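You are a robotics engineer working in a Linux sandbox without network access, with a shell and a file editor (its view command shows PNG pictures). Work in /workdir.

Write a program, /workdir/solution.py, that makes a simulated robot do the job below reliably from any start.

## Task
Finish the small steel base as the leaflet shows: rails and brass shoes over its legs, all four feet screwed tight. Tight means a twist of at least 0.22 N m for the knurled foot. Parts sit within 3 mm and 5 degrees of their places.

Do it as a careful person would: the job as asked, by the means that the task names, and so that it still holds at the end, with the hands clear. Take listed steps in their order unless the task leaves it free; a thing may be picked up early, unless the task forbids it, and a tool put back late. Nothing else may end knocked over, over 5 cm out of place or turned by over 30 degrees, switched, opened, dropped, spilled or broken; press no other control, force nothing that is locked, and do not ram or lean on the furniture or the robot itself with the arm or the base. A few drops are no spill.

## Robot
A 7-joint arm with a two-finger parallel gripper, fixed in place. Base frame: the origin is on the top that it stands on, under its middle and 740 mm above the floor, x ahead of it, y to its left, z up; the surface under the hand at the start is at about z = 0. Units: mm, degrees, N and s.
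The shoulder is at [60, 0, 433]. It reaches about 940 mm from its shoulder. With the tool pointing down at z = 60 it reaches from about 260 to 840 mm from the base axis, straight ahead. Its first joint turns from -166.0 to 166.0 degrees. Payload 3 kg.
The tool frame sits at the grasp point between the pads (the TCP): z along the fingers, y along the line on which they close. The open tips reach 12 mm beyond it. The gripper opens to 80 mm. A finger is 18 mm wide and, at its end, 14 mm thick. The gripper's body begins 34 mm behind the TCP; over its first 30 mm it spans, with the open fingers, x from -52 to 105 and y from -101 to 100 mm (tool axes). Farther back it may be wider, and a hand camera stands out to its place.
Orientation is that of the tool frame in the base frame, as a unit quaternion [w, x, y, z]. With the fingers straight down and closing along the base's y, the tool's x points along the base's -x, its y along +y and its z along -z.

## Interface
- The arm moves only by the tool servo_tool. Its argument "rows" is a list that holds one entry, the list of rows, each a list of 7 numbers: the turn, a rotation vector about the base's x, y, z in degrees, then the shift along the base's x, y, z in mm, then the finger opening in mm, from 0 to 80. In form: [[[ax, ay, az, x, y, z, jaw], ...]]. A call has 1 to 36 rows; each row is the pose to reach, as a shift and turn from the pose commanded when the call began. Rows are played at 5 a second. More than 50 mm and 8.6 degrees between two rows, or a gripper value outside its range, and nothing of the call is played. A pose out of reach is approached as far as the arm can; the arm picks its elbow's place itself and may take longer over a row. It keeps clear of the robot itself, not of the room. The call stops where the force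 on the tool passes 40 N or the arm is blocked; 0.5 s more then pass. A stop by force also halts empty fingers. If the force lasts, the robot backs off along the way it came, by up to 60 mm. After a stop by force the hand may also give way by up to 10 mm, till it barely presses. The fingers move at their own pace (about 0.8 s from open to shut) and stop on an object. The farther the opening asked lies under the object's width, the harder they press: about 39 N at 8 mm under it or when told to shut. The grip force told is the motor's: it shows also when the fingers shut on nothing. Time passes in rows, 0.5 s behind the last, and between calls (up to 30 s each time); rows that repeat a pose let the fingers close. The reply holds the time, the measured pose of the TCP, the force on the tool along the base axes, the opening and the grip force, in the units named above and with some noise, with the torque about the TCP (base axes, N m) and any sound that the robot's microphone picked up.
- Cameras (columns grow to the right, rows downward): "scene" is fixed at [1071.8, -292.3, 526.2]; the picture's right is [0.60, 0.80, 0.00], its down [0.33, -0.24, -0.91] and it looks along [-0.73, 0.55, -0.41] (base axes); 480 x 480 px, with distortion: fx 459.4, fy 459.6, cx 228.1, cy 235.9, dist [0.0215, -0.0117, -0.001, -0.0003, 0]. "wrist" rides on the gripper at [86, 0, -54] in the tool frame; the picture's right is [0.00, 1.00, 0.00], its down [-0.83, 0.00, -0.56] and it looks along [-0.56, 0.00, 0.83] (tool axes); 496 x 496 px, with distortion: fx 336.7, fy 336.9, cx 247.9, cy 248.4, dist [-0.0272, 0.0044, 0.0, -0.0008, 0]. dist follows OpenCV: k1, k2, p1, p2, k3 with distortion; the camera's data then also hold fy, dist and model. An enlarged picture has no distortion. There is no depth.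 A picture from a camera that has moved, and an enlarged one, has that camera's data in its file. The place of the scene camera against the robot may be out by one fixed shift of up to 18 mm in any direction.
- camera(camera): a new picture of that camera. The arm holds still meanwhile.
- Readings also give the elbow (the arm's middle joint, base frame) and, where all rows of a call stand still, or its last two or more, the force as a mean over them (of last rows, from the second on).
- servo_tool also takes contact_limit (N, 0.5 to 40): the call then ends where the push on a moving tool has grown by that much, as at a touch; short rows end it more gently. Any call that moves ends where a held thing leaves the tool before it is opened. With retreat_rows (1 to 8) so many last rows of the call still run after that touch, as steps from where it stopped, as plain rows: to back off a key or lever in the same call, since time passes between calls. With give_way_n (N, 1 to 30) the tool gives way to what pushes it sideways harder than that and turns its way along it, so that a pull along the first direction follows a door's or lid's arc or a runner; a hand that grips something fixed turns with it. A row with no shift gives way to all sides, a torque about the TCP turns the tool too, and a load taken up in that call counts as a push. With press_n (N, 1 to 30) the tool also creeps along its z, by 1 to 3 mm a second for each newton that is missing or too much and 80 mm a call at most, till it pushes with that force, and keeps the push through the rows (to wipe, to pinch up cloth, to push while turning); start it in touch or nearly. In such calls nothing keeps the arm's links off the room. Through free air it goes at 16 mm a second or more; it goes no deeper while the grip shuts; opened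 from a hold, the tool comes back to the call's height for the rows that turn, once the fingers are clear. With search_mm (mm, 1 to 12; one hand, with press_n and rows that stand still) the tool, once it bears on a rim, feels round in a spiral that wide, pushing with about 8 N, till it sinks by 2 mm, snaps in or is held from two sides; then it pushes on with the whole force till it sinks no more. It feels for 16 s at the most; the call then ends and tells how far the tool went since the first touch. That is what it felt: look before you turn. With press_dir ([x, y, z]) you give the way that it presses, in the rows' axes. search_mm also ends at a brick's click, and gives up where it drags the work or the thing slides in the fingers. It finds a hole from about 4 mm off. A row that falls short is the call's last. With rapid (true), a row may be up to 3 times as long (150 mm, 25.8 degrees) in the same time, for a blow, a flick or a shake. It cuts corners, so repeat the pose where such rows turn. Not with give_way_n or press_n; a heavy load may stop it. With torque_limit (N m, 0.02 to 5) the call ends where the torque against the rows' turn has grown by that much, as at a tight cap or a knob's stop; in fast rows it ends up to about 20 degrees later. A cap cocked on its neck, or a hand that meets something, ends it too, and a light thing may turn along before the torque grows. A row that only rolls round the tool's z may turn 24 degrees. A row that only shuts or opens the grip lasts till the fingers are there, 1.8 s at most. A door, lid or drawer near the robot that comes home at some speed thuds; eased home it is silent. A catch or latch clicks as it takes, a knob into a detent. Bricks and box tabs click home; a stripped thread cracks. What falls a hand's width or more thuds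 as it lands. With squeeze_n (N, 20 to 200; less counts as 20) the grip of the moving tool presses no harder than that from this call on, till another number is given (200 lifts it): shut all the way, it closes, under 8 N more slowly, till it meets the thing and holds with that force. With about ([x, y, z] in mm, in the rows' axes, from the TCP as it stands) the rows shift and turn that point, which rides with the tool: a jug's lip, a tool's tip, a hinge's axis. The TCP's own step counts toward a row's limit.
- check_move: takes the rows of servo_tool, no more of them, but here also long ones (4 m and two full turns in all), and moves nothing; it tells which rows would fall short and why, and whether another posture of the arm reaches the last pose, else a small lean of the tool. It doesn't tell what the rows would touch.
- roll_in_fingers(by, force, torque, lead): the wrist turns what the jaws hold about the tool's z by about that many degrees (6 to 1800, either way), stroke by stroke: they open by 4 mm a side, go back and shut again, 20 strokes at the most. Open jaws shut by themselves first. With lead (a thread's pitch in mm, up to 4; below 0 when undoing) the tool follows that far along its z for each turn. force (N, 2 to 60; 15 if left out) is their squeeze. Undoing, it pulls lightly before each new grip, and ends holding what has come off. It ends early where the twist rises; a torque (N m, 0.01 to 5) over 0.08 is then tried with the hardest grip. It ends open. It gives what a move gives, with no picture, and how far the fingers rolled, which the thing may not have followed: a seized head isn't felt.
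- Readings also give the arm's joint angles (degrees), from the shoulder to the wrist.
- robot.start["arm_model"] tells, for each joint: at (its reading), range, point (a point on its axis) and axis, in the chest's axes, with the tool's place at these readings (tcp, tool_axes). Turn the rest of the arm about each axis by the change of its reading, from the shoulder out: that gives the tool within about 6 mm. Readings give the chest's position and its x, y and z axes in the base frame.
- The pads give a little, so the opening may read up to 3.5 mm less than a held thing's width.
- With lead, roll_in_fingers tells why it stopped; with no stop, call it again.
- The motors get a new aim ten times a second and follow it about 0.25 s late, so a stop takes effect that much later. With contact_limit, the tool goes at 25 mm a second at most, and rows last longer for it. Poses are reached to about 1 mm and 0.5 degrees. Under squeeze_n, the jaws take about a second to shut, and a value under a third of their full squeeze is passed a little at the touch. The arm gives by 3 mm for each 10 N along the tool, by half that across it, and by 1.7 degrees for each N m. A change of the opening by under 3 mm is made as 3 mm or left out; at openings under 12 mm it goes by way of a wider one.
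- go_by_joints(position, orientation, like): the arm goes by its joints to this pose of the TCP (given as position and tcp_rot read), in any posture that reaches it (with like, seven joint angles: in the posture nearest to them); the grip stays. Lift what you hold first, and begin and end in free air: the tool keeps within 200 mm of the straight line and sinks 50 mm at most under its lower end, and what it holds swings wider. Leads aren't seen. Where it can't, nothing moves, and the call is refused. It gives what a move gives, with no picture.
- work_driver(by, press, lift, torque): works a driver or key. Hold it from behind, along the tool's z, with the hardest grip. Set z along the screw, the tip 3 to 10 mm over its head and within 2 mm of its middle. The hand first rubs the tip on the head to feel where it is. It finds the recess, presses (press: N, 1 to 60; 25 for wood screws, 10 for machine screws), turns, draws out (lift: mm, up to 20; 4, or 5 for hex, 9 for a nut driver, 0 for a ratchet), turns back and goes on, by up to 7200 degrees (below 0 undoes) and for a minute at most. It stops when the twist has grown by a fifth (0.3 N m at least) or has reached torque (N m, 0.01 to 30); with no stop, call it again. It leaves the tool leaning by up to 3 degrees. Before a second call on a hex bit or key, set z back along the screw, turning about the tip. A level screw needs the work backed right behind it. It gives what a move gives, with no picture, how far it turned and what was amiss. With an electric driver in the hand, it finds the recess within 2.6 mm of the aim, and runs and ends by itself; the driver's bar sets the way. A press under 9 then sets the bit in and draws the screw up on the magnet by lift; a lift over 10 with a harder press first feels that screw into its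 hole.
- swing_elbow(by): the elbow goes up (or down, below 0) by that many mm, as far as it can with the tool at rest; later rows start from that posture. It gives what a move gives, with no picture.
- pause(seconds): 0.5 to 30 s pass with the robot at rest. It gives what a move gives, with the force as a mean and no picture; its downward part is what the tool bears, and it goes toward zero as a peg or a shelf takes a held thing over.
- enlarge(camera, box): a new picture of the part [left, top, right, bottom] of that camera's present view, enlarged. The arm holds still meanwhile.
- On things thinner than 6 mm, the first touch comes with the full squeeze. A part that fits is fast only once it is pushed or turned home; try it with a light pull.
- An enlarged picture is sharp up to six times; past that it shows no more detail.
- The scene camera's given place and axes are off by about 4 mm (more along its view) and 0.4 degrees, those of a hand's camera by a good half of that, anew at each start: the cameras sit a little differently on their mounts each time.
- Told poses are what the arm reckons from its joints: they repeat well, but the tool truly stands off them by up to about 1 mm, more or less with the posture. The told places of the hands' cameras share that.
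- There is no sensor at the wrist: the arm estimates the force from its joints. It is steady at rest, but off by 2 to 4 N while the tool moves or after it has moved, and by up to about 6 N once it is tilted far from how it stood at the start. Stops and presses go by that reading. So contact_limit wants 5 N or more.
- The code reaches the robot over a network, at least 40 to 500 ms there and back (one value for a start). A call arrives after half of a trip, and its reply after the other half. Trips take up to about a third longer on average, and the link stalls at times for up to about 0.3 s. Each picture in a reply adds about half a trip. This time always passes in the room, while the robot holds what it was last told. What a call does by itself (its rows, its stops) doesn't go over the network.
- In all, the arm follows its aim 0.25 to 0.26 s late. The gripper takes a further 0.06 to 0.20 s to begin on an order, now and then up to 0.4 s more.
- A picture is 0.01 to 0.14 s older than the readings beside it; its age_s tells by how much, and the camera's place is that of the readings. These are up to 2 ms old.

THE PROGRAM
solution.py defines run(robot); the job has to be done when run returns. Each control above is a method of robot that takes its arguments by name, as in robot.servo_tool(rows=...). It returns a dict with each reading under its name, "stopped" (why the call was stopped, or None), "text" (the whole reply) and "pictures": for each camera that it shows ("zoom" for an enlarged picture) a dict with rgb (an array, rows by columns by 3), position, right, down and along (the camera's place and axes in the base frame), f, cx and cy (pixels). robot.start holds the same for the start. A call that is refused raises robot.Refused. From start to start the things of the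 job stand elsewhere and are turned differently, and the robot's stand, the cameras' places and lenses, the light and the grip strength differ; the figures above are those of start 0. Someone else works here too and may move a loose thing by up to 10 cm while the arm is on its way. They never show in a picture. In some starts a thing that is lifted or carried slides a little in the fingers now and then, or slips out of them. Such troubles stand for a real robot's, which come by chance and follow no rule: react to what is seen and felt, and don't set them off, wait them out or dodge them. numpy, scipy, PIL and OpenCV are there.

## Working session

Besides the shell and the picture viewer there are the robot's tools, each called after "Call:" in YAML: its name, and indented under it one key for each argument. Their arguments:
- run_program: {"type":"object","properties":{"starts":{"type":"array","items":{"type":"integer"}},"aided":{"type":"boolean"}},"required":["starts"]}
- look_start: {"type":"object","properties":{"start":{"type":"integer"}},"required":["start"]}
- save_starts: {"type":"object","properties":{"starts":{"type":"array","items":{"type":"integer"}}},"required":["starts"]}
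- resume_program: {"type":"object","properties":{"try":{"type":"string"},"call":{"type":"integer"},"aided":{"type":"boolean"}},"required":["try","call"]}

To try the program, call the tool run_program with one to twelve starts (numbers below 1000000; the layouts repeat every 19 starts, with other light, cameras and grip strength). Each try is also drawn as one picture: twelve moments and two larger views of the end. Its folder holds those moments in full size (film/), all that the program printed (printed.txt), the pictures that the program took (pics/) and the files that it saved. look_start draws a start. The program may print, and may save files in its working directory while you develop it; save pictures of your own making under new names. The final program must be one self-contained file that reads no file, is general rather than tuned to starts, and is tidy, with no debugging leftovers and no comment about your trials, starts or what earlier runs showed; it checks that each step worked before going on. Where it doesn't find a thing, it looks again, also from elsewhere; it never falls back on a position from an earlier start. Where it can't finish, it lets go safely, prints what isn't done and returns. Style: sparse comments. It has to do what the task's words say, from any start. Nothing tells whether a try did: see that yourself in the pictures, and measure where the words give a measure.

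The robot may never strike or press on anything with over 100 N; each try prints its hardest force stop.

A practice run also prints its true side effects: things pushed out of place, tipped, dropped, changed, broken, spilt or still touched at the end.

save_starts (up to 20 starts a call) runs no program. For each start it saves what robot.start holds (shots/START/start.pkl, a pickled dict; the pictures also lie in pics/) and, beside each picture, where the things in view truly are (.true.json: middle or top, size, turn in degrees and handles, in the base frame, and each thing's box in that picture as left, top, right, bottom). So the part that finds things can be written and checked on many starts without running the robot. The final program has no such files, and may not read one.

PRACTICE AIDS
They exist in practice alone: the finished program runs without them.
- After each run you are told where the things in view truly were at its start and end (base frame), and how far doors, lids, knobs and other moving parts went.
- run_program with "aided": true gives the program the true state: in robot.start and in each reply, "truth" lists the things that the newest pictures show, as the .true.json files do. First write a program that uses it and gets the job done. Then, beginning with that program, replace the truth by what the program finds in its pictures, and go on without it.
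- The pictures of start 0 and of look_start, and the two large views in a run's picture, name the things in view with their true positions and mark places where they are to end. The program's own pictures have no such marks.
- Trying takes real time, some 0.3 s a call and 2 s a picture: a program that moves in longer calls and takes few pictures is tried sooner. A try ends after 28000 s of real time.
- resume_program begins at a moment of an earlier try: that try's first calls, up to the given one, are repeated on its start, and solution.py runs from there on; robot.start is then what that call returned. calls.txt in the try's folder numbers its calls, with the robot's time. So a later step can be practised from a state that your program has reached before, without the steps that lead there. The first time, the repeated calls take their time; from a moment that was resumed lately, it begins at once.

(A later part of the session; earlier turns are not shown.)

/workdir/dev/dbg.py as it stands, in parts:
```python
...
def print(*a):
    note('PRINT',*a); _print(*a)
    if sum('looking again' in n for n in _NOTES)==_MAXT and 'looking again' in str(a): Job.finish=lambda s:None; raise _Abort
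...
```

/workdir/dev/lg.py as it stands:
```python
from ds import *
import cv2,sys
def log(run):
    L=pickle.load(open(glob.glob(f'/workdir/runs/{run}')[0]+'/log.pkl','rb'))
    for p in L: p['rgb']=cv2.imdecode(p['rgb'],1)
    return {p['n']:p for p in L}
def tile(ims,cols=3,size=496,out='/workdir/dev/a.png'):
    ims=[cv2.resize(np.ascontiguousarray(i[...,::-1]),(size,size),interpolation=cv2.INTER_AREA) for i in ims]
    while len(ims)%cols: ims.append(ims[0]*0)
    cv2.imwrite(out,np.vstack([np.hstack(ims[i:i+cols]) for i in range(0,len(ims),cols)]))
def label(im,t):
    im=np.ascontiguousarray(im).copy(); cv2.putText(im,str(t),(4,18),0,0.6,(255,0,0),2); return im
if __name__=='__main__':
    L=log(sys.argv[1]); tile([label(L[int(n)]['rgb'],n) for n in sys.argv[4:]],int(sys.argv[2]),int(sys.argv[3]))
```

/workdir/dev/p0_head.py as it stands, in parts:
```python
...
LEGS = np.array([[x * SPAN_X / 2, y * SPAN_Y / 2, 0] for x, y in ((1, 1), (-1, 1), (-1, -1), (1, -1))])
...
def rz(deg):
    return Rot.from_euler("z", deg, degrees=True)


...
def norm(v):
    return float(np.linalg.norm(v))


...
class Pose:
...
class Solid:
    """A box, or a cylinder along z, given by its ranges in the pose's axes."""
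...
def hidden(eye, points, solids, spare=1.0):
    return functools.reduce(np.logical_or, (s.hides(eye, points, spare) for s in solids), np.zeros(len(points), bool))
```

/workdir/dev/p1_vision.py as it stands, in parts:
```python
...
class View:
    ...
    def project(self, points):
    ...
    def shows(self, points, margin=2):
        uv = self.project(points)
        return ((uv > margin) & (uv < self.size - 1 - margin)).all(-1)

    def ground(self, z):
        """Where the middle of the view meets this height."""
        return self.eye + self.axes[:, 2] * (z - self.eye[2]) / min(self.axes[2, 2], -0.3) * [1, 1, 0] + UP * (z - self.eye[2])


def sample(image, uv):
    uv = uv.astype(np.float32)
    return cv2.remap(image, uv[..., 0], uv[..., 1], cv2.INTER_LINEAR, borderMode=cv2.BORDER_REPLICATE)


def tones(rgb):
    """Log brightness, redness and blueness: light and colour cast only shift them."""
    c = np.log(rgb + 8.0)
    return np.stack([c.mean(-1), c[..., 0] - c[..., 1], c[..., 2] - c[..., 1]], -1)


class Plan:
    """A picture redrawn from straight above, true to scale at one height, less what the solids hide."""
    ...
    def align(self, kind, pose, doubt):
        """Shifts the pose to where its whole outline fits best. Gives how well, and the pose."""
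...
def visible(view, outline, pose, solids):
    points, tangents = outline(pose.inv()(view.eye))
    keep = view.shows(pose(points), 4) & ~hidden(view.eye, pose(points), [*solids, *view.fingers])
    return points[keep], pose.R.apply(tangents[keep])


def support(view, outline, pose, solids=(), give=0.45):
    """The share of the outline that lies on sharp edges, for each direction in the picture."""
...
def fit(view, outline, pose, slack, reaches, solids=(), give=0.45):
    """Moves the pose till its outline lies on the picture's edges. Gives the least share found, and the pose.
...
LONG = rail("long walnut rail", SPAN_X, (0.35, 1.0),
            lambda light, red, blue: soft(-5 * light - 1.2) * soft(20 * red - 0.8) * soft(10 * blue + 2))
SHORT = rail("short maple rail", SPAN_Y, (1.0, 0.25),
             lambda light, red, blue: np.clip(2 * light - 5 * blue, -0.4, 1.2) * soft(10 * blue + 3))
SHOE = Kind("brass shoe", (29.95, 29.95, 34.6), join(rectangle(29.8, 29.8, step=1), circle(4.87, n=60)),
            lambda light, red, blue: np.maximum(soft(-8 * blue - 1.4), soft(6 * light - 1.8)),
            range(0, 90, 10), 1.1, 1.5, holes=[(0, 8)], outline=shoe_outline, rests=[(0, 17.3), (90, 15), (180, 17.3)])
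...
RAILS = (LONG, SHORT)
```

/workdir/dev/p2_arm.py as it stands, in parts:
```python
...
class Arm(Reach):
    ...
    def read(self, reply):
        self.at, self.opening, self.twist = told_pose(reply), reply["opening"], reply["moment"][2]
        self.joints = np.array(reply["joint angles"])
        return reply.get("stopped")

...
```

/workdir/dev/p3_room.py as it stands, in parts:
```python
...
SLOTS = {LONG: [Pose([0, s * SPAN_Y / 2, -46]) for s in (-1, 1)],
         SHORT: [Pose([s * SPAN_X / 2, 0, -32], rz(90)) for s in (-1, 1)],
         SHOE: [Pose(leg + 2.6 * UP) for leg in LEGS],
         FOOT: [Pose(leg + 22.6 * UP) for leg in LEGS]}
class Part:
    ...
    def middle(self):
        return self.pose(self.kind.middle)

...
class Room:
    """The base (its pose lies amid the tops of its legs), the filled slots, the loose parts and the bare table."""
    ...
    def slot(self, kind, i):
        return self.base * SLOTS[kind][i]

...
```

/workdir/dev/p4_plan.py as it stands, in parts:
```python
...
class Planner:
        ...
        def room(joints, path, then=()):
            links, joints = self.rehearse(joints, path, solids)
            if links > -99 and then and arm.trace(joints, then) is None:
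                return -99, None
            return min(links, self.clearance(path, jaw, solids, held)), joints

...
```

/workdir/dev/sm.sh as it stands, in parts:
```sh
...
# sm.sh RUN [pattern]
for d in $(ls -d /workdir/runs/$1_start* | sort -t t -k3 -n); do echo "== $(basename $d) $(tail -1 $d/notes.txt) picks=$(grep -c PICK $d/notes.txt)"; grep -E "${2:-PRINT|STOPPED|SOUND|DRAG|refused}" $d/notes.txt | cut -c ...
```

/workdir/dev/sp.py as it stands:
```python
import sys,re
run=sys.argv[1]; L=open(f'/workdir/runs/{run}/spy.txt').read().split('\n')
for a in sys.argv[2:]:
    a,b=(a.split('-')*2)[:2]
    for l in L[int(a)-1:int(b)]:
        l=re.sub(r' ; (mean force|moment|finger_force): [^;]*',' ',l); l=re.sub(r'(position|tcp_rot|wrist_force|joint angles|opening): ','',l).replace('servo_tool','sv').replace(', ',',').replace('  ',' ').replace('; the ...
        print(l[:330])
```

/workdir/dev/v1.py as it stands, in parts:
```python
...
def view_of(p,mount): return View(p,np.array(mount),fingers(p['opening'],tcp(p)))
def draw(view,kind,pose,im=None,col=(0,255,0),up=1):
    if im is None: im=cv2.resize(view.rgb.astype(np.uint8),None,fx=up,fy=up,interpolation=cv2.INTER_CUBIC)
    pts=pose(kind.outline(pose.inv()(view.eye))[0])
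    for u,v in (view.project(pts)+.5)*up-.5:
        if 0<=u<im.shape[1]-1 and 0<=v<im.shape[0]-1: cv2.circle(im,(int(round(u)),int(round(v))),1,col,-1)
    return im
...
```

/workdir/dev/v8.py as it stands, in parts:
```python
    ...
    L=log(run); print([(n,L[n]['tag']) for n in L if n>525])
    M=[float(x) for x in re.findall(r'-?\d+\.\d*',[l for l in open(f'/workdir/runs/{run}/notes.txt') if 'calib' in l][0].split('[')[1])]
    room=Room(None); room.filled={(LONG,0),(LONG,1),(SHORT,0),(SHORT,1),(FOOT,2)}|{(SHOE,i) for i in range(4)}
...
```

```bash
cd /workdir/dev; cat v8.py ds.py mk.sh; grep -h " height " /workdir/runs/01[5-9]_*/notes.txt /workdir/runs/02*/notes.txt | wc -l; grep " height " /workdir/runs/017_*/notes.txt | sed 's/.*017_//; s/\/notes.txt//; s/ c=[0-9]*//' | cut -c1-110
```

```text
from v1 import *
g['note']=lambda *a:print(*a)
import re
for run,ns in (('016_start2',(543,549,559,567,573)),):
    L=log(run); print([(n,L[n]['tag']) for n in L if n>525])
    M=[float(x) for x in re.findall(r'-?\d+\.\d*',[l for l in open(f'/workdir/runs/{run}/notes.txt') if 'calib' in l][0].split('[')[1])]
    room=Room(None); room.filled={(LONG,0),(LONG,1),(SHORT,0),(SHORT,1),(FOOT,2)}|{(SHOE,i) for i in range(4)}
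    for n in L:
        if n>540 and L[n]['tag']=='wide':
            view=view_of(L[n],M); T=[t for t in L[n]['truth'] if 'base' in t['name']]; print(n,[(t['centre'],t['yaw']) for t in T])
            edges = join(*((slot(LONG.edges[0]), LONG.edges[1]) for slot in SLOTS[LONG]))
            kind=Kind("base", BASE.size, edges, yaws=np.arange(-45, 46, 3), least=0.3, apart=40)
            for pose in Plan(view, view.ground(94), 520, 2.0, STAND + view.fingers).peaks(kind)[:2]:
                room.base=Pose([*pose.p[:2],140],pose.R); print(pose.p,pose.yaw); room.fit_rails(view)
    class E(Eyes):
        def __init__(s): pass
        def zoom(s,*a): return view
    for n in (526,528,536):
        view=view_of(L[n],M); T=[t for t in L[n]['truth'] if 'foot' in t['name'] and t['centre'][2]>100]; print(n,[t['centre'] for t in T])
        E().spot(HEAD,np.array([173.6,298.7,165.6]),12)
import pickle,glob,numpy as np
BASES={0:(300,375,0),1:(548.5,17.7,-135),2:(300,375,0),3:(300,375,0),4:(500,25,180),5:(500,-175,180),6:(618.7,88.4,-135),7:(548,159.1,-135),8:(548,88.4,-135),9:(400,375,0),10:(548,159.1,-135),11:(400,375,0),12:(548,159.1,-135),13:(500,-175,180),14:(548,159.1,-135),15:(400,375,0),16:(300.5,-406.6,135),17:(618.7,88.4,-135),18:(548,159.1,-135)}
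def load(pat):
    for d in sorted(glob.glob('/workdir/runs/'+pat),key=lambda d:int(d.split('start')[1])):
        s=int(d.split('start')[1]); L=pickle.load(open(d+'/log.pkl','rb'))
        T={}
        for p in L:
            for t in p.get('truth') or []: T[(t['name'],tuple(t['centre']))]=t
        yield s,L,list(T.values())
def lib(*parts):
    g={}
    for p in parts: exec(compile(open('/workdir/dev/'+p).read(),p,'exec'),g)
    return g
#!/bin/bash
cd /workdir/dev; cat "$@" dbg.py > ../solution.py; python3 -m py_compile ../solution.py
106
start20:86 t=187 height long walnut rail 0 0.55 [ 0.58 -0.58 -0.95]
start20:117 t=265 height long walnut rail 1 0.96 [ 1.42  0.25 -0.58]
start20:142 t=325 height short maple rail 1 0.97 [ 0.19 -0.53 -0.39]
start20:192 t=463 height short maple rail 0 0.99 [ 0.33 -0.81 -0.44]
start20:217 t=522 height brass shoe 2 0.93 [ 0.69  0.02 -0.74]
start20:240 t=573 height brass shoe 3 0.92 [ 0.24 -0.26 -0.78]
start20:265 t=630 height brass shoe 0 0.92 [ 0.79 -0.12  0.43]
start20:291 t=687 height brass shoe 1 0.95 [0.72 0.02 0.03]
start21:192 t=403 height long walnut rail 0 0.34 [ 0.02  1.92 -4.88]
start21:194 t=406 height long walnut rail 1 0.34 [-0.21 -1.12  0.39]
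start21:505 t=1002 height long walnut rail 0 0.33 [ 0.02  1.91 -4.53]
start21:507 t=1005 height long walnut rail 1 0.33 [ 0.26 -1.2   0.33]
start21:629 t=1247 height long walnut rail 0 0.99 [ 2.04  1.58 -1.39]
start21:692 t=1368 height long walnut rail 1 0.34 [ 0.09 -0.82 -1.43]
start23:155 t=274 height long walnut rail 1 0.97 [ 0.14 -1.13 -1.45]
start26:90 t=164 height long walnut rail 0 0.98 [ 0.99  0.12 -1.07]
start28:111 t=236 height long walnut rail 0 0.03 [-0.    0.13 -1.01]
start28:129 t=281 height long walnut rail 0 0.64 [ 0.16  0.51 -1.54]
start28:131 t=285 height long walnut rail 1 0.16 [ 0.    0.06 -1.7 ]
start29:112 t=243 height long walnut rail 0 0.99 [ 0.86 -0.41 -1.35]
start29:166 t=387 height long walnut rail 1 0.99 [ 0.99  0.43 -1.32]
start29:194 t=454 height short maple rail 1 0.99 [-1.22  0.13 -1.14]
start29:241 t=583 height short maple rail 0 0.99 [-0.96  0.23 -1.62]
start29:265 t=636 height brass shoe 3 0.96 [ 0.19  0.3  -0.5 ]
start29:291 t=692 height brass shoe 2 0.13 [-0.16  0.4  -0.92]
start29:306 t=730 height brass shoe 0 0.18 [ 0.18 -0.05  1.23]
start29:308 t=735 height brass shoe 1 0.33 [ 0.07 -0.35  1.27]
start29:310 t=738 height brass shoe 2 0.15 [ 0.42 -0.55  2.61]
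start29:439 t=1042 height brass shoe 0 0.1 [-0.32 -0.36  1.35]
start29:441 t=1046 height brass shoe 1 0.27 [ 0.09 -0.24  0.48]
start29:443 t=1050 height brass shoe 2 0.17 [ 0.11 -0.24  1.91]
start29:684 t=1543 height brass shoe 0 0.2 [-0.35 -0.31 -0.92]
start29:686 t=1547 height brass shoe 1 0.27 [ 0.19 -0.68  2.19]
start29:688 t=1551 height brass shoe 2 0.19 [0.26 0.03 0.  ]
start29:836 t=1858 height brass shoe 0 0.24 [-0.42 -0.6   0.04]
start29:838 t=1863 height brass shoe 1 0.27 [ 0.36 -0.51  1.66]
start29:840 t=1866 height brass shoe 2 0.18 [ 0.45 -0.17 -0.3 ]
start30:104 t=216 height long walnut rail 0 0.72 [-0.24 -0.26 -0.71]
start30:185 t=486 height long walnut rail 1 0.04 [ 0.    0.48 -0.83]
start30:201 t=528 height long walnut rail 1 0.83 [ 0.89  0.23 -2.68]
start30:254 t=643 height short maple rail 0 0.99 [ 1.15 -0.03  0.18]
start30:282 t=704 height short maple rail 1 0.63 [ 0.9  -0.55 -0.38]
start30:311 t=770 height brass shoe 1 0.93 [ 0.56  0.03 -0.41]
start30:336 t=825 height brass shoe 2 0.94 [ 0.97 -0.31 -0.55]
start30:361 t=882 height brass shoe 0 0.88 [ 0.56 -0.02  0.24]
start30:404 t=985 height brass shoe 3 0.98 [ 0.66  0.26 -0.26]
start31:93 t=197 height long walnut rail 0 0.99 [-0.35 -0.65 -2.14]
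start32:114 t=210 height long walnut rail 0 0.04 [-0.01 -0.75 -0.79]
start32:134 t=250 height long walnut rail 0 0.95 [ 0.71 -0.4  -0.59]
start32:136 t=252 height long walnut rail 1 0.07 [-0.01 -0.8   0.36]
start32:188 t=373 height long walnut rail 1 0.82 [ 0.82 -0.87 -1.14]
start32:216 t=429 height short maple rail 1 0.95 [-1.32  0.74 -0.94]
start32:263 t=548 height short maple rail 0 0.52 [ 1.05 -0.01 -0.13]
start32:280 t=579 height short maple rail 0 0.8 [ 0.68  1.29 -0.62]
start32:304 t=624 height brass shoe 3 0.94 [ 0.11 -0.6   0.53]
start32:329 t=671 height brass shoe 2 0.83 [-0.09 -0.29 -0.01]
start32:355 t=718 height brass shoe 0 0.85 [ 0.24 -0.06  0.  ]
start32:405 t=829 height brass shoe 1 0.99 [-0.36 -0.07 -0.44]
start33:90 t=153 height long walnut rail 0 0.99 [-0.73 -0.82 -1.43]
start33:138 t=263 height long walnut rail 1 0.99 [-0.45 -1.07 -0.89]
start33:165 t=317 height short maple rail 1 0.98 [-0.25  0.89 -1.19]
start33:220 t=454 height short maple rail 0 0.72 [ 0.59  0.45 -1.82]
start33:245 t=500 height brass shoe 3 0.95 [ 0.05  0.17 -0.69]
start33:270 t=547 height brass shoe 2 0.93 [ 0.17  0.07 -0.92]
start33:314 t=647 height brass shoe 0 0.91 [ 0.23 -0.15 -0.88]
start33:361 t=750 height brass shoe 1 0.89 [ 0.6   0.1  -2.79]
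start35:110 t=212 height long walnut rail 1 0.9 [ 0.04  0.55 -1.42]
start35:173 t=367 height long walnut rail 0 0.96 [ 0.4   1.29 -1.46]
start35:201 t=431 height short maple rail 0 0.98 [ 0.3  -0.58 -0.41]
start35:312 t=678 height short maple rail 1 0.98 [ 0.32 -0.52 -0.37]
start35:339 t=737 height brass shoe 0 0.88 [ 0.61  0.67 -0.49]
start35:363 t=786 height brass shoe 3 0.97 [ 0.13  0.2  -0.54]
start35:393 t=854 height brass shoe 2 0.95 [ 1.29  0.27 -0.55]
start35:453 t=992 height brass shoe 1 0.98 [ 0.79 -0.24 -0.4 ]grep: /workdir/runs/02*/notes.txt: No such file or directory
```

```bash
cd /workdir/dev; cat v1.py | head -40; python3 lg.py 017_start29 3 400 265 291 306 308 310 439; sed -n '/^27[0-9] /,/^31[0-9] /p' /workdir/runs/017_start29/notes.txt | cut -c1-170
```

```text
from lg import *
g=lib('p0_head.py','p1_vision.py','p2_arm.py','p3_room.py','p4_plan.py','p5_job.py'); g['note']=lambda *a:None; globals().update(g)
np.set_printoptions(suppress=True,linewidth=200,precision=2)
def tcp(p): w,x,y,z=p['quat']; return Pose(p['tcp'],Rot.from_quat([x,y,z,w]))
def view_of(p,mount): return View(p,np.array(mount),fingers(p['opening'],tcp(p)))
def draw(view,kind,pose,im=None,col=(0,255,0),up=1):
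    if im is None: im=cv2.resize(view.rgb.astype(np.uint8),None,fx=up,fy=up,interpolation=cv2.INTER_CUBIC)
    pts=pose(kind.outline(pose.inv()(view.eye))[0])
    for u,v in (view.project(pts)+.5)*up-.5:
        if 0<=u<im.shape[1]-1 and 0<=v<im.shape[0]-1: cv2.circle(im,(int(round(u)),int(round(v))),1,col,-1)
    return im
def crop(im,c,h):
    u,v=np.clip(c,h,im.shape[0]-h).astype(int); return im[v-h:v+h,u-h:u+h]
if __name__=='__main__':
    L=log('015_start4'); M=[-0.07,-0.21,0.05,0.62,-1.33,-4.63]; ims=[]
    for n,xy,yaw in ((54,(508,173),-153),(55,(567,165),-125),(66,(567,165),-125)):
        view=view_of(L[n],M); kind=SHOE; mid=np.array([*xy,17.3]); plan=Plan(view,mid,55,1.0)
        for tilt,height in kind.rests:
            yaws=range(0,360,15) if 0<tilt<180 else range(0,90,10)
            sc,start=max((plan.align(kind,kind.lying(mid,y,tilt,height),16) for y in yaws),key=lambda a:a[0])
            upward=np.abs(start.R.inv().apply(UP))
            found,share=fit([view],kind.outline,start,(*(3-2*upward),*(4*upward)),(2.5,1.2,.7))
            ims.append(label(crop(draw(view,kind,found,up=4),view.project(mid)*4,280),f'{n} {tilt} {sc:.2f} {share:.2f}'))
    tile(ims,3,400)
272 t=648 c=49 locate brass shoe 0.98 [ 0.  -3.9 -1.1]
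274 t=657 c=49 shut 29.7
276 t=660 c=49 grip 0.99 0.99 1 [0.3  0.63 0.41] 0.1
278 t=666 c=49 unwind None [ 26.  -1.  30. 140.   1.  41. -17.] [25.6, -0.9, 29.4, 140.2, 1.4, 40.7, -16.7]
281 t=672 c=49 spot ring 0.85 [-0.8  1.1  0. ]
283 t=675 c=49 spot ring 0.98 [-0.8  0.3  0. ]
283 t=675 c=49 SLOT 2 180 [array([-0.7,  1.2, -1.4])]
285 t=679 c=49 grip 0.99 0.99 1 [-0.04  0.05 -0.01] 0.1
286 t=682 c=49 over [-0.28  0.36 36.15] 0.13
287 t=686 c=49 sink -0.7 [0.26 0.07]
288 t=686 c=50 grip 0.78 0.78 10 [-0.22 -0.01  0.13] 0.2
288 t=686 c=50 entered -0.3 0.3
291 t=692 c=50 height brass shoe 2 0.13 [-0.16  0.4  -0.92]
291 t=692 c=50 PRINT the brass shoe wasn't seen in its place; looking again
298 t=708 c=51 fit_rails 0.87 [546.71 165.39 140.  ] -134.0
304 t=728 c=51 unwind None [-28.  -5.  30. 144.   3.  40.  -2.] [-6.8, -4.2, 9.3, 144.4, 1.1, 39.3, -0.9]
306 t=730 c=52 height brass shoe 0 0.18 [ 0.18 -0.05  1.23]
308 t=735 c=52 height brass shoe 1 0.33 [ 0.07 -0.35  1.27]
310 t=738 c=52 height brass shoe 2 0.15 [ 0.42 -0.55  2.61]
```

View /workdir/dev/a.png

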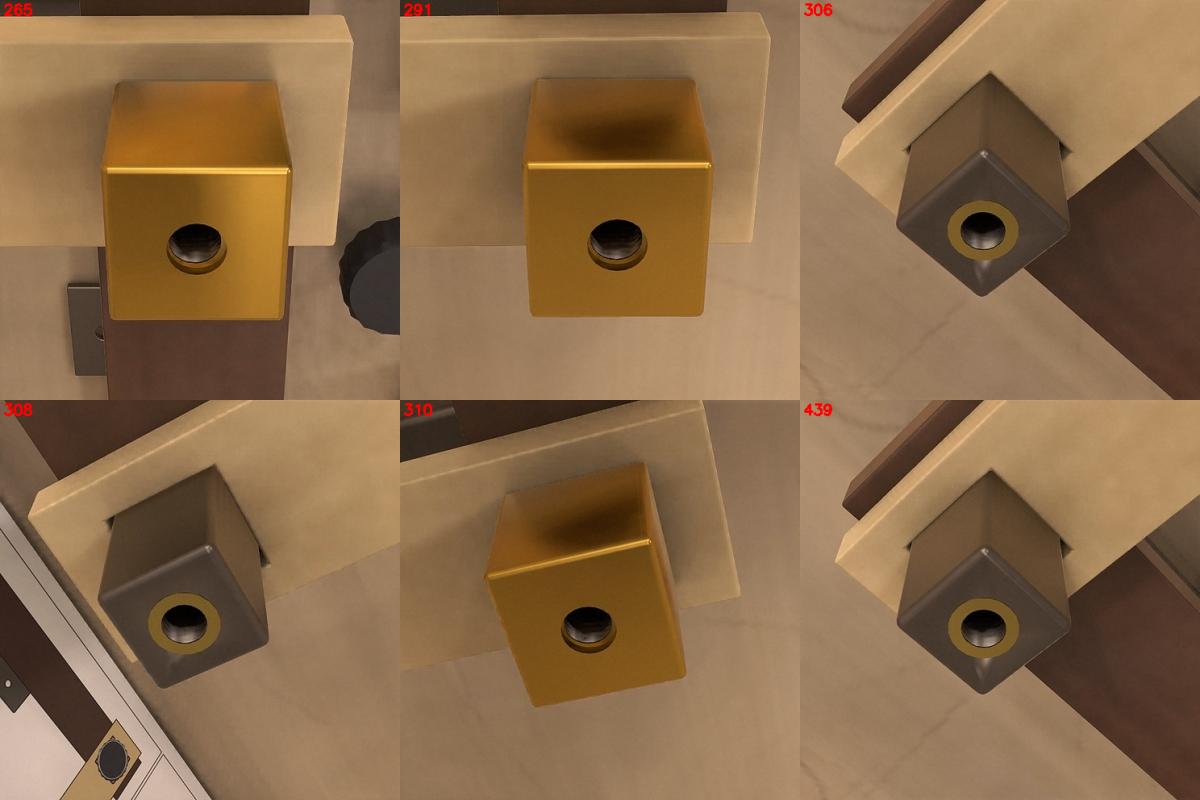

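```bash
cd /workdir/dev; cat > v9.py <<'EOF'
from v1 import *
import re,sys
def mount(run): return [float(x) for x in re.findall(r'-?\d+\.\d*',[l for l in open(f'/workdir/runs/{run}/notes.txt') if 'calib' in l][0].split('[')[1])]
def base_of(L,n):
    for k in sorted(L,key=lambda k:abs(k-n)):
        T=[t for t in L[k]['truth'] or [] if 'base' in t['name']]
        if T: return T[0]
if __name__=='__main__':
    run='017_start29'; L=log(run); M=mount(run); ims=[]
    for n,i in ((265,3),(291,2),(310,2)):
        view=view_of(L[n],M); t=base_of(L,n); print(t['centre'],t['yaw'],[ (t['name'],t['centre'],t['yaw'],t['tilt']) for t in L[n]['truth'] if 'shoe' in t['name']])
        base=Pose([546.7,165.4,140],rz(-134)); slot=base*SLOTS[SHOE][i]
        share,pose=fit(view,SHOE.outline,slot,(1,1,3,.3,.3,1.5),(2.5,1.2,.6),[],.6)
        print(share,pose.p-slot.p,support(view,SHOE.outline,pose,[],.6))
        ims.append(draw(view,SHOE,pose))
    tile(ims,3,496)
EOF
python3 v9.py
```

```text
[548.0, 159.0, 70.0] -135.0 [('brass leg shoe', [446.0, 304.0, 17.0], -140.0, 0), ('brass leg shoe', [403.0, 128.0, 125.0], 45.0, 0), ('brass leg shoe', [336.0, 392.0, 17.0], 161.0, 0), ('brass leg shoe', [202.0, 143.0, 17.0], -63.0, 0)]
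0.16806868783474435 [ 0.23 -1.73  1.12] [0.77 0.66 0.44 0.24 0.17 0.27 0.48 0.69]
[548.0, 161.0, 70.0] -134.0 [('brass leg shoe', [446.0, 304.0, 17.0], -140.0, 0), ('brass leg shoe', [403.0, 127.0, 125.0], 46.0, 0), ('brass leg shoe', [577.0, 307.0, 125.0], 135.0, 0), ('brass leg shoe', [202.0, 143.0, 17.0], -63.0, 0)]
0.19830987263525562 [ 0.94 -1.24  2.13] [0.33 0.32 0.28 0.23 0.2  0.21 0.25 0.3 ]
[548.0, 161.0, 70.0] -134.0 [('brass leg shoe', [446.0, 304.0, 17.0], -140.0, 0), ('brass leg shoe', [403.0, 127.0, 125.0], 46.0, 0), ('brass leg shoe', [577.0, 307.0, 125.0], 135.0, 0), ('brass leg shoe', [202.0, 143.0, 17.0], -63.0, 0)]
0.16286206713057613 [ 0.47 -0.59  2.43] [0.36 0.3  0.21 0.16 0.18 0.24 0.32 0.37]
```

View /workdir/dev/a.png

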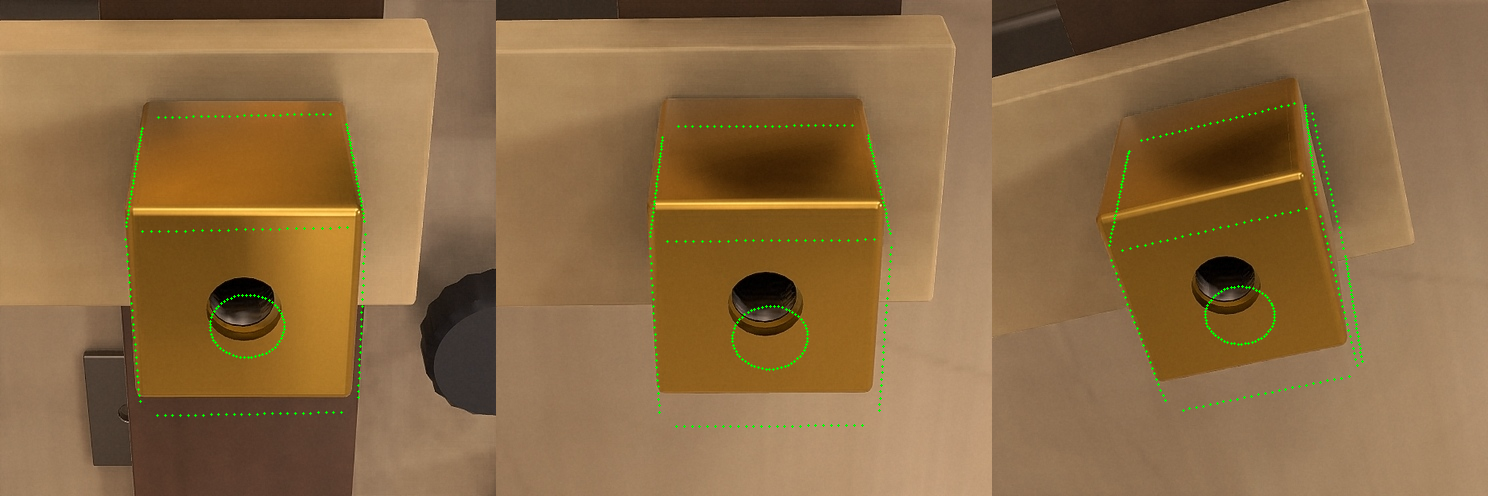

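```bash
cd /workdir/dev; python3 sp.py 017_start29 283-292; python3 - <<'EOF'
from v9 import *
L=log('017_start29')
for n in sorted(L):
    if 260<n<300: print(n,[(t['name'][:9],t['centre'],t['yaw']) for t in L[n]['truth'] if 'base' in t['name'] or t['centre'][2]>60])
EOF
```

```text
283 enlarge {'camera': 'wrist','box': [9,74,123,188]} rows= | 4.21 times; it has an f,cx and cy of its own
284 sv {} rows=8 | t: 678.7 ; [578.6,305.5,187.1] ; [0.0,-0.384,0.923,0.003] ; [0.8,1.0,-1.0] ; moment: [-0.18,0.14,0.06] ; 29.7 ; [16.7,30.9,13.8,115.5,-11.9,34.9,-6.9]
285 enlarge {'camera': 'wrist','box': [129,235,371,477]} rows= | 2.02 times; it has an f,cx and cy of its own
286 sv {} rows=8 | t: 681.9 ; [578.0,305.6,169.7] ; [0.0,-0.384,0.923,0.003] ; [0.8,0.7,-0.3] ; moment: [-0.23,0.11,0.28] ; 29.7 ; [17.2,33.1,13.1,115.1,-12.6,33.1,-6.4]
287 sv {'contact_limit': 6} rows=16 | t: 686.0 ; [578.7,305.6,132.9] ; [0.0,-0.384,0.923,0.003] ; [0.6,0.9,0.4] ; 29.7 ; [18.2,37.8,11.7,113.8,-14.0,29.8,-5.5]
288 enlarge {'camera': 'wrist','box': [130,235,372,477]} rows= | 2.02 times; it has an f,cx and cy of its own
289 sv {} rows=4 | t: 689.4 ; [580.3,303.2,132.6] ; [0.0,-0.384,0.923,0.002] ; [5.1,-3.1,-0.5] ; moment: [-0.21,-0.03,0.2] ; 41.2 ; [18.0,37.8,11.7,113.7,-14.0,29.8,-5.7]
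290 sv {} rows=11 | t: 692.5 ; [578.7,305.7,217.5] ; [-0.001,-0.384,0.923,0.003] ; [0.6,0.1,-1.8] ; moment: [0.06,0.0,0.1] ; 41.9 ; [15.9,27.4,14.8,115.9,-10.5,38.0,-7.8]
291 enlarge {'camera': 'wrist','box': [179,149,319,289]} rows= | 3.53 times; it has an f,cx and cy of its own
292 sv {} rows=2 | t: 694.6 ; [578.5,305.5,218.4] ; [-0.001,-0.384,0.923,0.003] ; [1.1,0.5,-1.8] ; moment: [0.03,0.05,0.15] ; 41.9 ; [15.9,27.3,14.8,115.9,-10.5,38.1,-7.8]
262 [('long waln', [492.0, 216.0, 87.0], 45.0), ('long waln', [605.0, 104.0, 87.0], -135.0), ('short map', [636.0, 248.0, 101.0], -45.0), ('short map', [459.0, 71.0, 101.0], -45.0), ('brass leg', [403.0, 128.0, 126.0], 45.0), ('small ste', [548.0, 159.0, 70.0], -135.0)]
265 [('long waln', [492.0, 216.0, 87.0], 45.0), ('long waln', [605.0, 104.0, 87.0], -135.0), ('short map', [636.0, 248.0, 101.0], -45.0), ('short map', [459.0, 71.0, 101.0], -45.0), ('brass leg', [403.0, 128.0, 125.0], 45.0), ('small ste', [548.0, 159.0, 70.0], -135.0)]
272 [('long waln', [492.0, 216.0, 87.0], 45.0), ('long waln', [605.0, 104.0, 87.0], -135.0), ('short map', [636.0, 248.0, 101.0], -45.0), ('short map', [459.0, 71.0, 101.0], -45.0), ('brass leg', [403.0, 128.0, 125.0], 45.0), ('small ste', [548.0, 159.0, 70.0], -135.0)]
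276 [('long waln', [492.0, 216.0, 87.0], 45.0), ('long waln', [605.0, 104.0, 87.0], -135.0), ('short map', [636.0, 248.0, 101.0], -45.0), ('short map', [459.0, 71.0, 101.0], -45.0), ('brass leg', [403.0, 128.0, 125.0], 45.0), ('brass leg', [335.0, 392.0, 107.0], 161.0), ('small ste', [548.0, 159.0, 70.0], -135.0)]
281 [('long waln', [492.0, 216.0, 87.0], 45.0), ('long waln', [605.0, 104.0, 87.0], -135.0), ('short map', [636.0, 248.0, 101.0], -45.0), ('short map', [459.0, 71.0, 101.0], -45.0), ('brass leg', [403.0, 128.0, 125.0], 45.0), ('brass leg', [629.0, 354.0, 207.0], 135.0), ('small ste', [548.0, 159.0, 70.0], -135.0), ('leaflet', [936.0, 195.0, 133.0], -135.0)]
283 [('long waln', [492.0, 216.0, 87.0], 45.0), ('long waln', [605.0, 104.0, 87.0], -135.0), ('short map', [636.0, 248.0, 101.0], -45.0), ('short map', [459.0, 71.0, 101.0], -45.0), ('brass leg', [403.0, 128.0, 125.0], 45.0), ('brass leg', [574.0, 385.0, 189.0], 135.0), ('small ste', [548.0, 159.0, 70.0], -135.0), ('leaflet', [936.0, 195.0, 133.0], -135.0)]
285 [('long waln', [492.0, 216.0, 87.0], 45.0), ('long waln', [605.0, 104.0, 87.0], -135.0), ('short map', [636.0, 248.0, 101.0], -45.0), ('short map', [459.0, 71.0, 101.0], -45.0), ('brass leg', [403.0, 128.0, 125.0], 45.0), ('brass leg', [579.0, 305.0, 180.0], 135.0), ('small ste', [548.0, 159.0, 70.0], -135.0), ('leaflet', [936.0, 195.0, 133.0], -135.0)]
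288 [('long waln', [492.0, 216.0, 87.0], 45.0), ('long waln', [605.0, 104.0, 87.0], -135.0), ('short map', [636.0, 248.0, 101.0], -45.0), ('short map', [459.0, 71.0, 101.0], -45.0), ('brass leg', [403.0, 128.0, 125.0], 45.0), ('brass leg', [580.0, 305.0, 125.0], 135.0), ('small ste', [548.0, 159.0, 70.0], -135.0), ('leaflet', [936.0, 195.0, 133.0], -135.0)]
291 [('long waln', [491.0, 217.0, 87.0], 46.0), ('long waln', [605.0, 106.0, 87.0], -134.0), ('short map', [634.0, 251.0, 101.0], -44.0), ('short map', [460.0, 72.0, 101.0], -44.0), ('brass leg', [403.0, 127.0, 125.0], 46.0), ('brass leg', [577.0, 307.0, 125.0], 135.0), ('small ste', [548.0, 161.0, 70.0], -134.0), ('leaflet', [936.0, 195.0, 133.0], -135.0)]
297 [('long waln', [491.0, 217.0, 87.0], 46.0), ('long waln', [605.0, 106.0, 87.0], -134.0), ('short map', [634.0, 251.0, 101.0], -44.0), ('short map', [460.0, 72.0, 101.0], -44.0), ('brass leg', [403.0, 127.0, 125.0], 46.0), ('brass leg', [577.0, 307.0, 125.0], 135.0)]
298 [('long waln', [491.0, 217.0, 87.0], 46.0), ('long waln', [605.0, 106.0, 87.0], -134.0), ('short map', [634.0, 251.0, 101.0], -44.0), ('short map', [460.0, 72.0, 101.0], -44.0), ('brass leg', [403.0, 127.0, 125.0], 46.0), ('brass leg', [577.0, 307.0, 125.0], 135.0)]
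```

```bash
cd /workdir/dev; cat > v10.py <<'EOF'
from v9 import *
import os
def test(view,room,kind,slot):
    solids=[s for s in room.solids() if s.middle[2]+s.extent[2]>slot.p[2]+1]
    solids+=[Solid(15,15,(-60,0),room.base*Pose(leg)) for leg in LEGS if kind in RAILS]
    plan=Plan(view,slot(kind.middle),kind.size[0]/2+45,0.8,solids+view.fingers)
    out=[]
    for start in (slot,plan.align(kind,slot,8)[1]):
        sh,p=fit(view,kind.outline,start,(2,2,3,.3,.3,1.5),(2.5,1.2,.6),solids,.6)
        pts,tg=visible(view,kind.outline,p,solids)
        s=support(view,kind.outline,p,solids,.6); out.append((s.mean(),s.min(),s.max(),*(p.p-slot.p)))
    return max(out)
for d in sorted(glob.glob('/workdir/runs/017_*')):
    run=os.path.basename(d); L=log(run); M=mount(run)
    for l in open(d+'/notes.txt'):
        if ' height ' not in l: continue
        w=l.split(); n=int(w[0]); kind={'long':LONG,'short':SHORT,'brass':SHOE}[w[4]]; i=int(w[7] if kind in RAILS else w[6])
        t=base_of(L,n); view=view_of(L[n],M); room=Room(None)
        yaw=t['yaw']; room.base=Pose([*t['centre'][:2],140],rz(yaw)); slot=room.slot(kind,i)
        there=any(x['name'][:4]==kind.name[:4] and norm(np.array(x['centre'])-slot(kind.middle))<8 for x in L[n]['truth'])
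        print(run[9:],n,kind.name[:5],i,there,np.array(test(view,room,kind,slot)))
EOF
python3 v10.py > o1.txt; grep False o1.txt; grep True o1.txt | sort -t[ -k2 | head -24
```

```text
21 192 long  0 False [ 0.72  0.58  0.78  4.69  1.34 -5.07]
21 194 long  1 False [ 0.5   0.37  0.92 -0.55 -0.43  1.38]
21 505 long  0 False [ 0.69  0.3   0.79  0.01  1.63 -4.75]
21 507 long  1 False [ 0.43  0.36  0.46  0.52 -1.55  0.26]
21 692 long  1 False [ 0.37  0.21  0.45  7.75 -2.1  -0.5 ]
28 131 long  1 False [ 0.42  0.17  0.49  0.    0.9  -2.7 ]
29 306 brass 0 False [ 0.41  0.28  0.55 -3.87 -0.01  1.18]
29 308 brass 1 False [ 0.62  0.53  0.72 -1.69  0.61 -1.4 ]
29 439 brass 0 False [ 0.4   0.28  0.52 -3.5  -0.32  0.83]
29 441 brass 1 False [ 0.61  0.51  0.71 -1.75 -0.03 -0.81]
29 684 brass 0 False [ 0.41  0.28  0.55 -3.95 -0.12  1.46]
29 686 brass 1 False [ 0.63  0.52  0.73 -1.46  0.21 -1.56]
29 836 brass 0 False [ 0.48  0.44  0.51 -2.18  1.3  -0.27]
29 838 brass 1 False [ 0.61  0.5   0.71 -1.26  0.39 -1.64]
32 136 long  1 False [ 0.61  0.52  0.79  8.35 -2.44  2.58]
30 201 long  1 True [ 0.66  0.33  0.84  3.15  1.28 -2.64]
28 129 long  0 True [ 0.68  0.62  0.82  0.6   1.13 -1.46]
32 280 short 0 True [ 0.8   0.67  0.89  0.57  1.35 -0.61]
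30 282 short 1 True [ 0.81  0.62  0.95  1.6   0.36 -0.77]
32 114 long  0 True [ 0.85  0.04  0.98  2.13  0.14 -0.64]
29 840 brass 2 True [ 0.85  0.81  0.88 -1.02  1.92 -2.56]
29 688 brass 2 True [ 0.85  0.81  0.88 -2.55  1.31 -1.74]
29 310 brass 2 True [ 0.85  0.83  0.87 -1.35  1.14 -2.57]
30 185 long  1 True [ 0.86  0.04  0.99  2.76  0.72 -0.64]
32 263 short 0 True [ 0.86  0.26  0.97  0.79  0.43 -0.  ]
29 443 brass 2 True [ 0.86  0.86  0.87 -1.46  1.01 -3.41]
35 339 brass 0 True [ 0.88  0.82  0.93  0.85 -0.53 -0.6 ]
29 291 brass 2 True [ 0.88  0.86  0.91 -1.65  1.14 -2.36]
33 361 brass 1 True [ 0.89  0.83  0.95  0.69  0.31 -2.64]
33 314 brass 0 True [ 0.89  0.84  0.94  0.93 -0.73 -0.54]
32 355 brass 0 True [ 0.89  0.88  0.9   0.76  1.78 -2.11]
33 220 short 0 True [ 0.9   0.79  0.98 -0.33  0.54 -0.73]
20 240 brass 3 True [ 0.9   0.86  0.94  1.23 -0.67 -1.62]
32 329 brass 2 True [ 0.91  0.83  0.98  0.41  0.09 -0.13]
32 188 long  1 True [ 0.91  0.84  0.96  0.27  0.48 -0.67]
20 265 brass 0 True [ 0.91  0.86  0.95  2.22  0.61 -1.58]
35 393 brass 2 True [ 0.91  0.86  0.96  1.17  0.72 -0.75]
30 361 brass 0 True [ 0.91  0.89  0.94  0.92  1.11 -0.56]
33 270 brass 2 True [ 0.91  0.91  0.92  0.33 -0.47 -0.72]
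```

```bash
cd /workdir/dev; python3 - <<'EOF'
s=open('v10.py').read()
s=s.replace("out.append((s.mean(),s.min(),s.max(),*(p.p-slot.p)))","""face=p(kind.face); face=face[view.shows(face)&~hidden(view.eye,face,solids+view.fingers)]
        tn=tones(sample(view.rgb,view.project(face)[None])[0])-TABLE
        out.append((s.mean(),s.min(),kind.tint(*tn.T).mean(),*np.median(tn,0),*(p.p-slot.p)))""")
s=s.replace("    for l in open(d+'/notes.txt'):","""    v=view_of([p for p in L.values() if p['tag']=='wide'][0],M); near=Plan(v,v.ground(0),330,3,STAND+v.fingers); TABLE=np.median(tones(near.rgb)[near.seen],axis=0)
    for l in open(d+'/notes.txt'):""")
open('v10.py','w').write(s)
EOF
python3 v10.py > o1.txt; grep False o1.txt; for k in long short brass; do grep True o1.txt | grep $k | sort -k8 -n | awk 'NR<=14'; done
```

```text
21 192 long  0 False [ 0.72  0.58  0.21 -0.81  0.01  0.01  4.69  1.34 -5.07]
21 194 long  1 False [ 0.5   0.37  0.24 -0.49  0.02 -0.02 -0.55 -0.43  1.38]
21 505 long  0 False [ 0.69  0.3   0.21 -0.83  0.01  0.01  0.01  1.63 -4.75]
21 507 long  1 False [ 0.43  0.36  0.24 -0.45  0.02 -0.03  0.52 -1.55  0.26]
21 692 long  1 False [ 0.37  0.21  0.27 -0.52  0.03 -0.02  7.75 -2.1  -0.5 ]
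28 131 long  1 False [ 0.42  0.17  0.16 -0.42  0.01 -0.01  0.    0.9  -2.7 ]
29 306 brass 0 False [ 0.41  0.28  0.03 -0.6  -0.    0.03 -3.87 -0.01  1.18]
29 308 brass 1 False [ 0.62  0.53  0.06 -0.59 -0.    0.03 -1.69  0.61 -1.4 ]
29 439 brass 0 False [ 0.4   0.28  0.03 -0.59 -0.    0.03 -3.5  -0.32  0.83]
29 441 brass 1 False [ 0.61  0.51  0.07 -0.75  0.    0.03 -1.75 -0.03 -0.81]
29 684 brass 0 False [ 0.41  0.28  0.03 -0.64 -0.    0.03 -3.95 -0.12  1.46]
29 686 brass 1 False [ 0.63  0.52  0.08 -0.64  0.01  0.02 -1.46  0.21 -1.56]
29 836 brass 0 False [ 0.48  0.44  0.03 -0.64  0.    0.03 -2.18  1.3  -0.27]
29 838 brass 1 False [ 0.61  0.5   0.08 -0.67  0.01  0.02 -1.26  0.39 -1.64]
32 136 long  1 False [ 0.61  0.52  0.21 -0.57  0.02 -0.03  8.35 -2.44  2.58]
30 185 long  1 True [ 0.86  0.04  0.93 -0.7   0.08  0.05  2.76  0.72 -0.64]
32 114 long  0 True [ 0.85  0.04  0.99 -1.21  0.15 -0.05  2.13  0.14 -0.64]
30 201 long  1 True [ 0.66  0.33  1.   -0.87  0.13 -0.01  3.15  1.28 -2.64]
20 86 long  0 True [ 0.94  0.58  1.   -0.85  0.16 -0.03  2.4   0.   -2.39]
28 129 long  0 True [ 0.68  0.62  0.99 -0.82  0.1   0.02  0.6   1.13 -1.46]
28 111 long  0 True [ 0.94  0.66  0.74 -0.67  0.06  0.07  0.11  0.86 -0.1 ]
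30 104 long  0 True [ 0.94  0.72  0.78 -0.56  0.06  0.07  0.47  0.18 -0.9 ]
32 188 long  1 True [ 0.91  0.84  1.   -0.83  0.17 -0.05  0.27  0.48 -0.67]
32 134 long  0 True [ 0.98  0.95  1.   -0.85  0.13 -0.01  1.55  0.88 -0.67]
35 173 long  0 True [ 0.97  0.96  0.98 -0.64  0.16 -0.03  0.61  0.09 -1.27]
20 117 long  1 True [ 0.98  0.97  1.   -0.65  0.16 -0.03  2.1  -0.21 -2.15]
23 155 long  1 True [ 0.98  0.97  0.98 -0.78  0.16 -0.04  0.12 -0.43 -0.88]
26 90 long  0 True [ 0.98  0.98  1.   -0.88  0.16 -0.04  1.04  1.58 -1.47]
29 112 long  0 True [ 0.99  0.98  1.   -0.69  0.15 -0.03 -0.68  0.52 -2.67]
32 263 short 0 True [ 0.86  0.26  0.07 -0.33  0.03 -0.12  0.79  0.43 -0.  ]
30 282 short 1 True [ 0.81  0.62  0.5  -0.06  0.02 -0.12  1.6   0.36 -0.77]
32 280 short 0 True [ 0.8   0.67  0.03 -0.27  0.03 -0.12  0.57  1.35 -0.61]
33 220 short 0 True [ 0.9   0.79  0.22 -0.2   0.03 -0.11 -0.33  0.54 -0.73]
32 216 short 1 True [ 0.95  0.95  0.17 -0.27  0.04 -0.13 -1.05  2.27 -0.57]
35 312 short 1 True [ 0.97  0.96  0.63 -0.01  0.03 -0.11  1.27  0.14 -0.49]
20 142 short 1 True [ 0.97  0.97  0.58 -0.03  0.02 -0.11  1.37 -1.18 -1.79]
35 201 short 0 True [ 0.98  0.97  0.24 -0.24  0.03 -0.12  0.32 -0.95 -0.58]
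29 194 short 1 True [ 0.99  0.98  0.75  0.06  0.02 -0.12 -2.07  1.12 -1.76]
33 165 short 1 True [ 0.98  0.98  0.39 -0.12  0.03 -0.12  0.21  0.78 -0.66]
20 192 short 0 True [ 0.99  0.99  0.58  0.01  0.02 -0.11  1.23 -1.35 -1.84]
29 241 short 0 True [ 0.99  0.99  0.63  0.02  0.02 -0.12 -2.85  1.52 -3.19]
30 254 short 0 True [ 0.99  0.99  0.41 -0.12  0.02 -0.12  1.3   1.26 -0.67]
29 688 brass 2 True [ 0.85  0.81  1.   -0.52  0.18 -0.77 -2.55  1.31 -1.74]
29 840 brass 2 True [ 0.85  0.81  1.   -0.57  0.18 -0.77 -1.02  1.92 -2.56]
35 339 brass 0 True [ 0.88  0.82  1.   -0.4   0.16 -0.72  0.85 -0.53 -0.6 ]
29 310 brass 2 True [ 0.85  0.83  1.   -0.57  0.18 -0.77 -1.35  1.14 -2.57]
32 329 brass 2 True [ 0.91  0.83  1.   -0.87  0.17 -0.8   0.41  0.09 -0.13]
33 361 brass 1 True [ 0.89  0.83  0.99 -1.26  0.15 -0.74  0.69  0.31 -2.64]
33 314 brass 0 True [ 0.89  0.84  1.   -0.57  0.15 -0.73  0.93 -0.73 -0.54]
20 240 brass 3 True [ 0.9   0.86  1.   -0.54  0.15 -0.72  1.23 -0.67 -1.62]
20 265 brass 0 True [ 0.91  0.86  1.   -0.43  0.16 -0.72  2.22  0.61 -1.58]
29 291 brass 2 True [ 0.88  0.86  1.   -0.42  0.18 -0.75 -1.65  1.14 -2.36]
29 443 brass 2 True [ 0.86  0.86  1.   -0.56  0.18 -0.77 -1.46  1.01 -3.41]
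35 393 brass 2 True [ 0.91  0.86  1.   -0.69  0.19 -0.75  1.17  0.72 -0.75]
32 355 brass 0 True [ 0.89  0.88  1.   -0.53  0.15 -0.74  0.76  1.78 -2.11]
30 361 brass 0 True [ 0.91  0.89  1.   -0.68  0.19 -0.77  0.92  1.11 -0.56]
```

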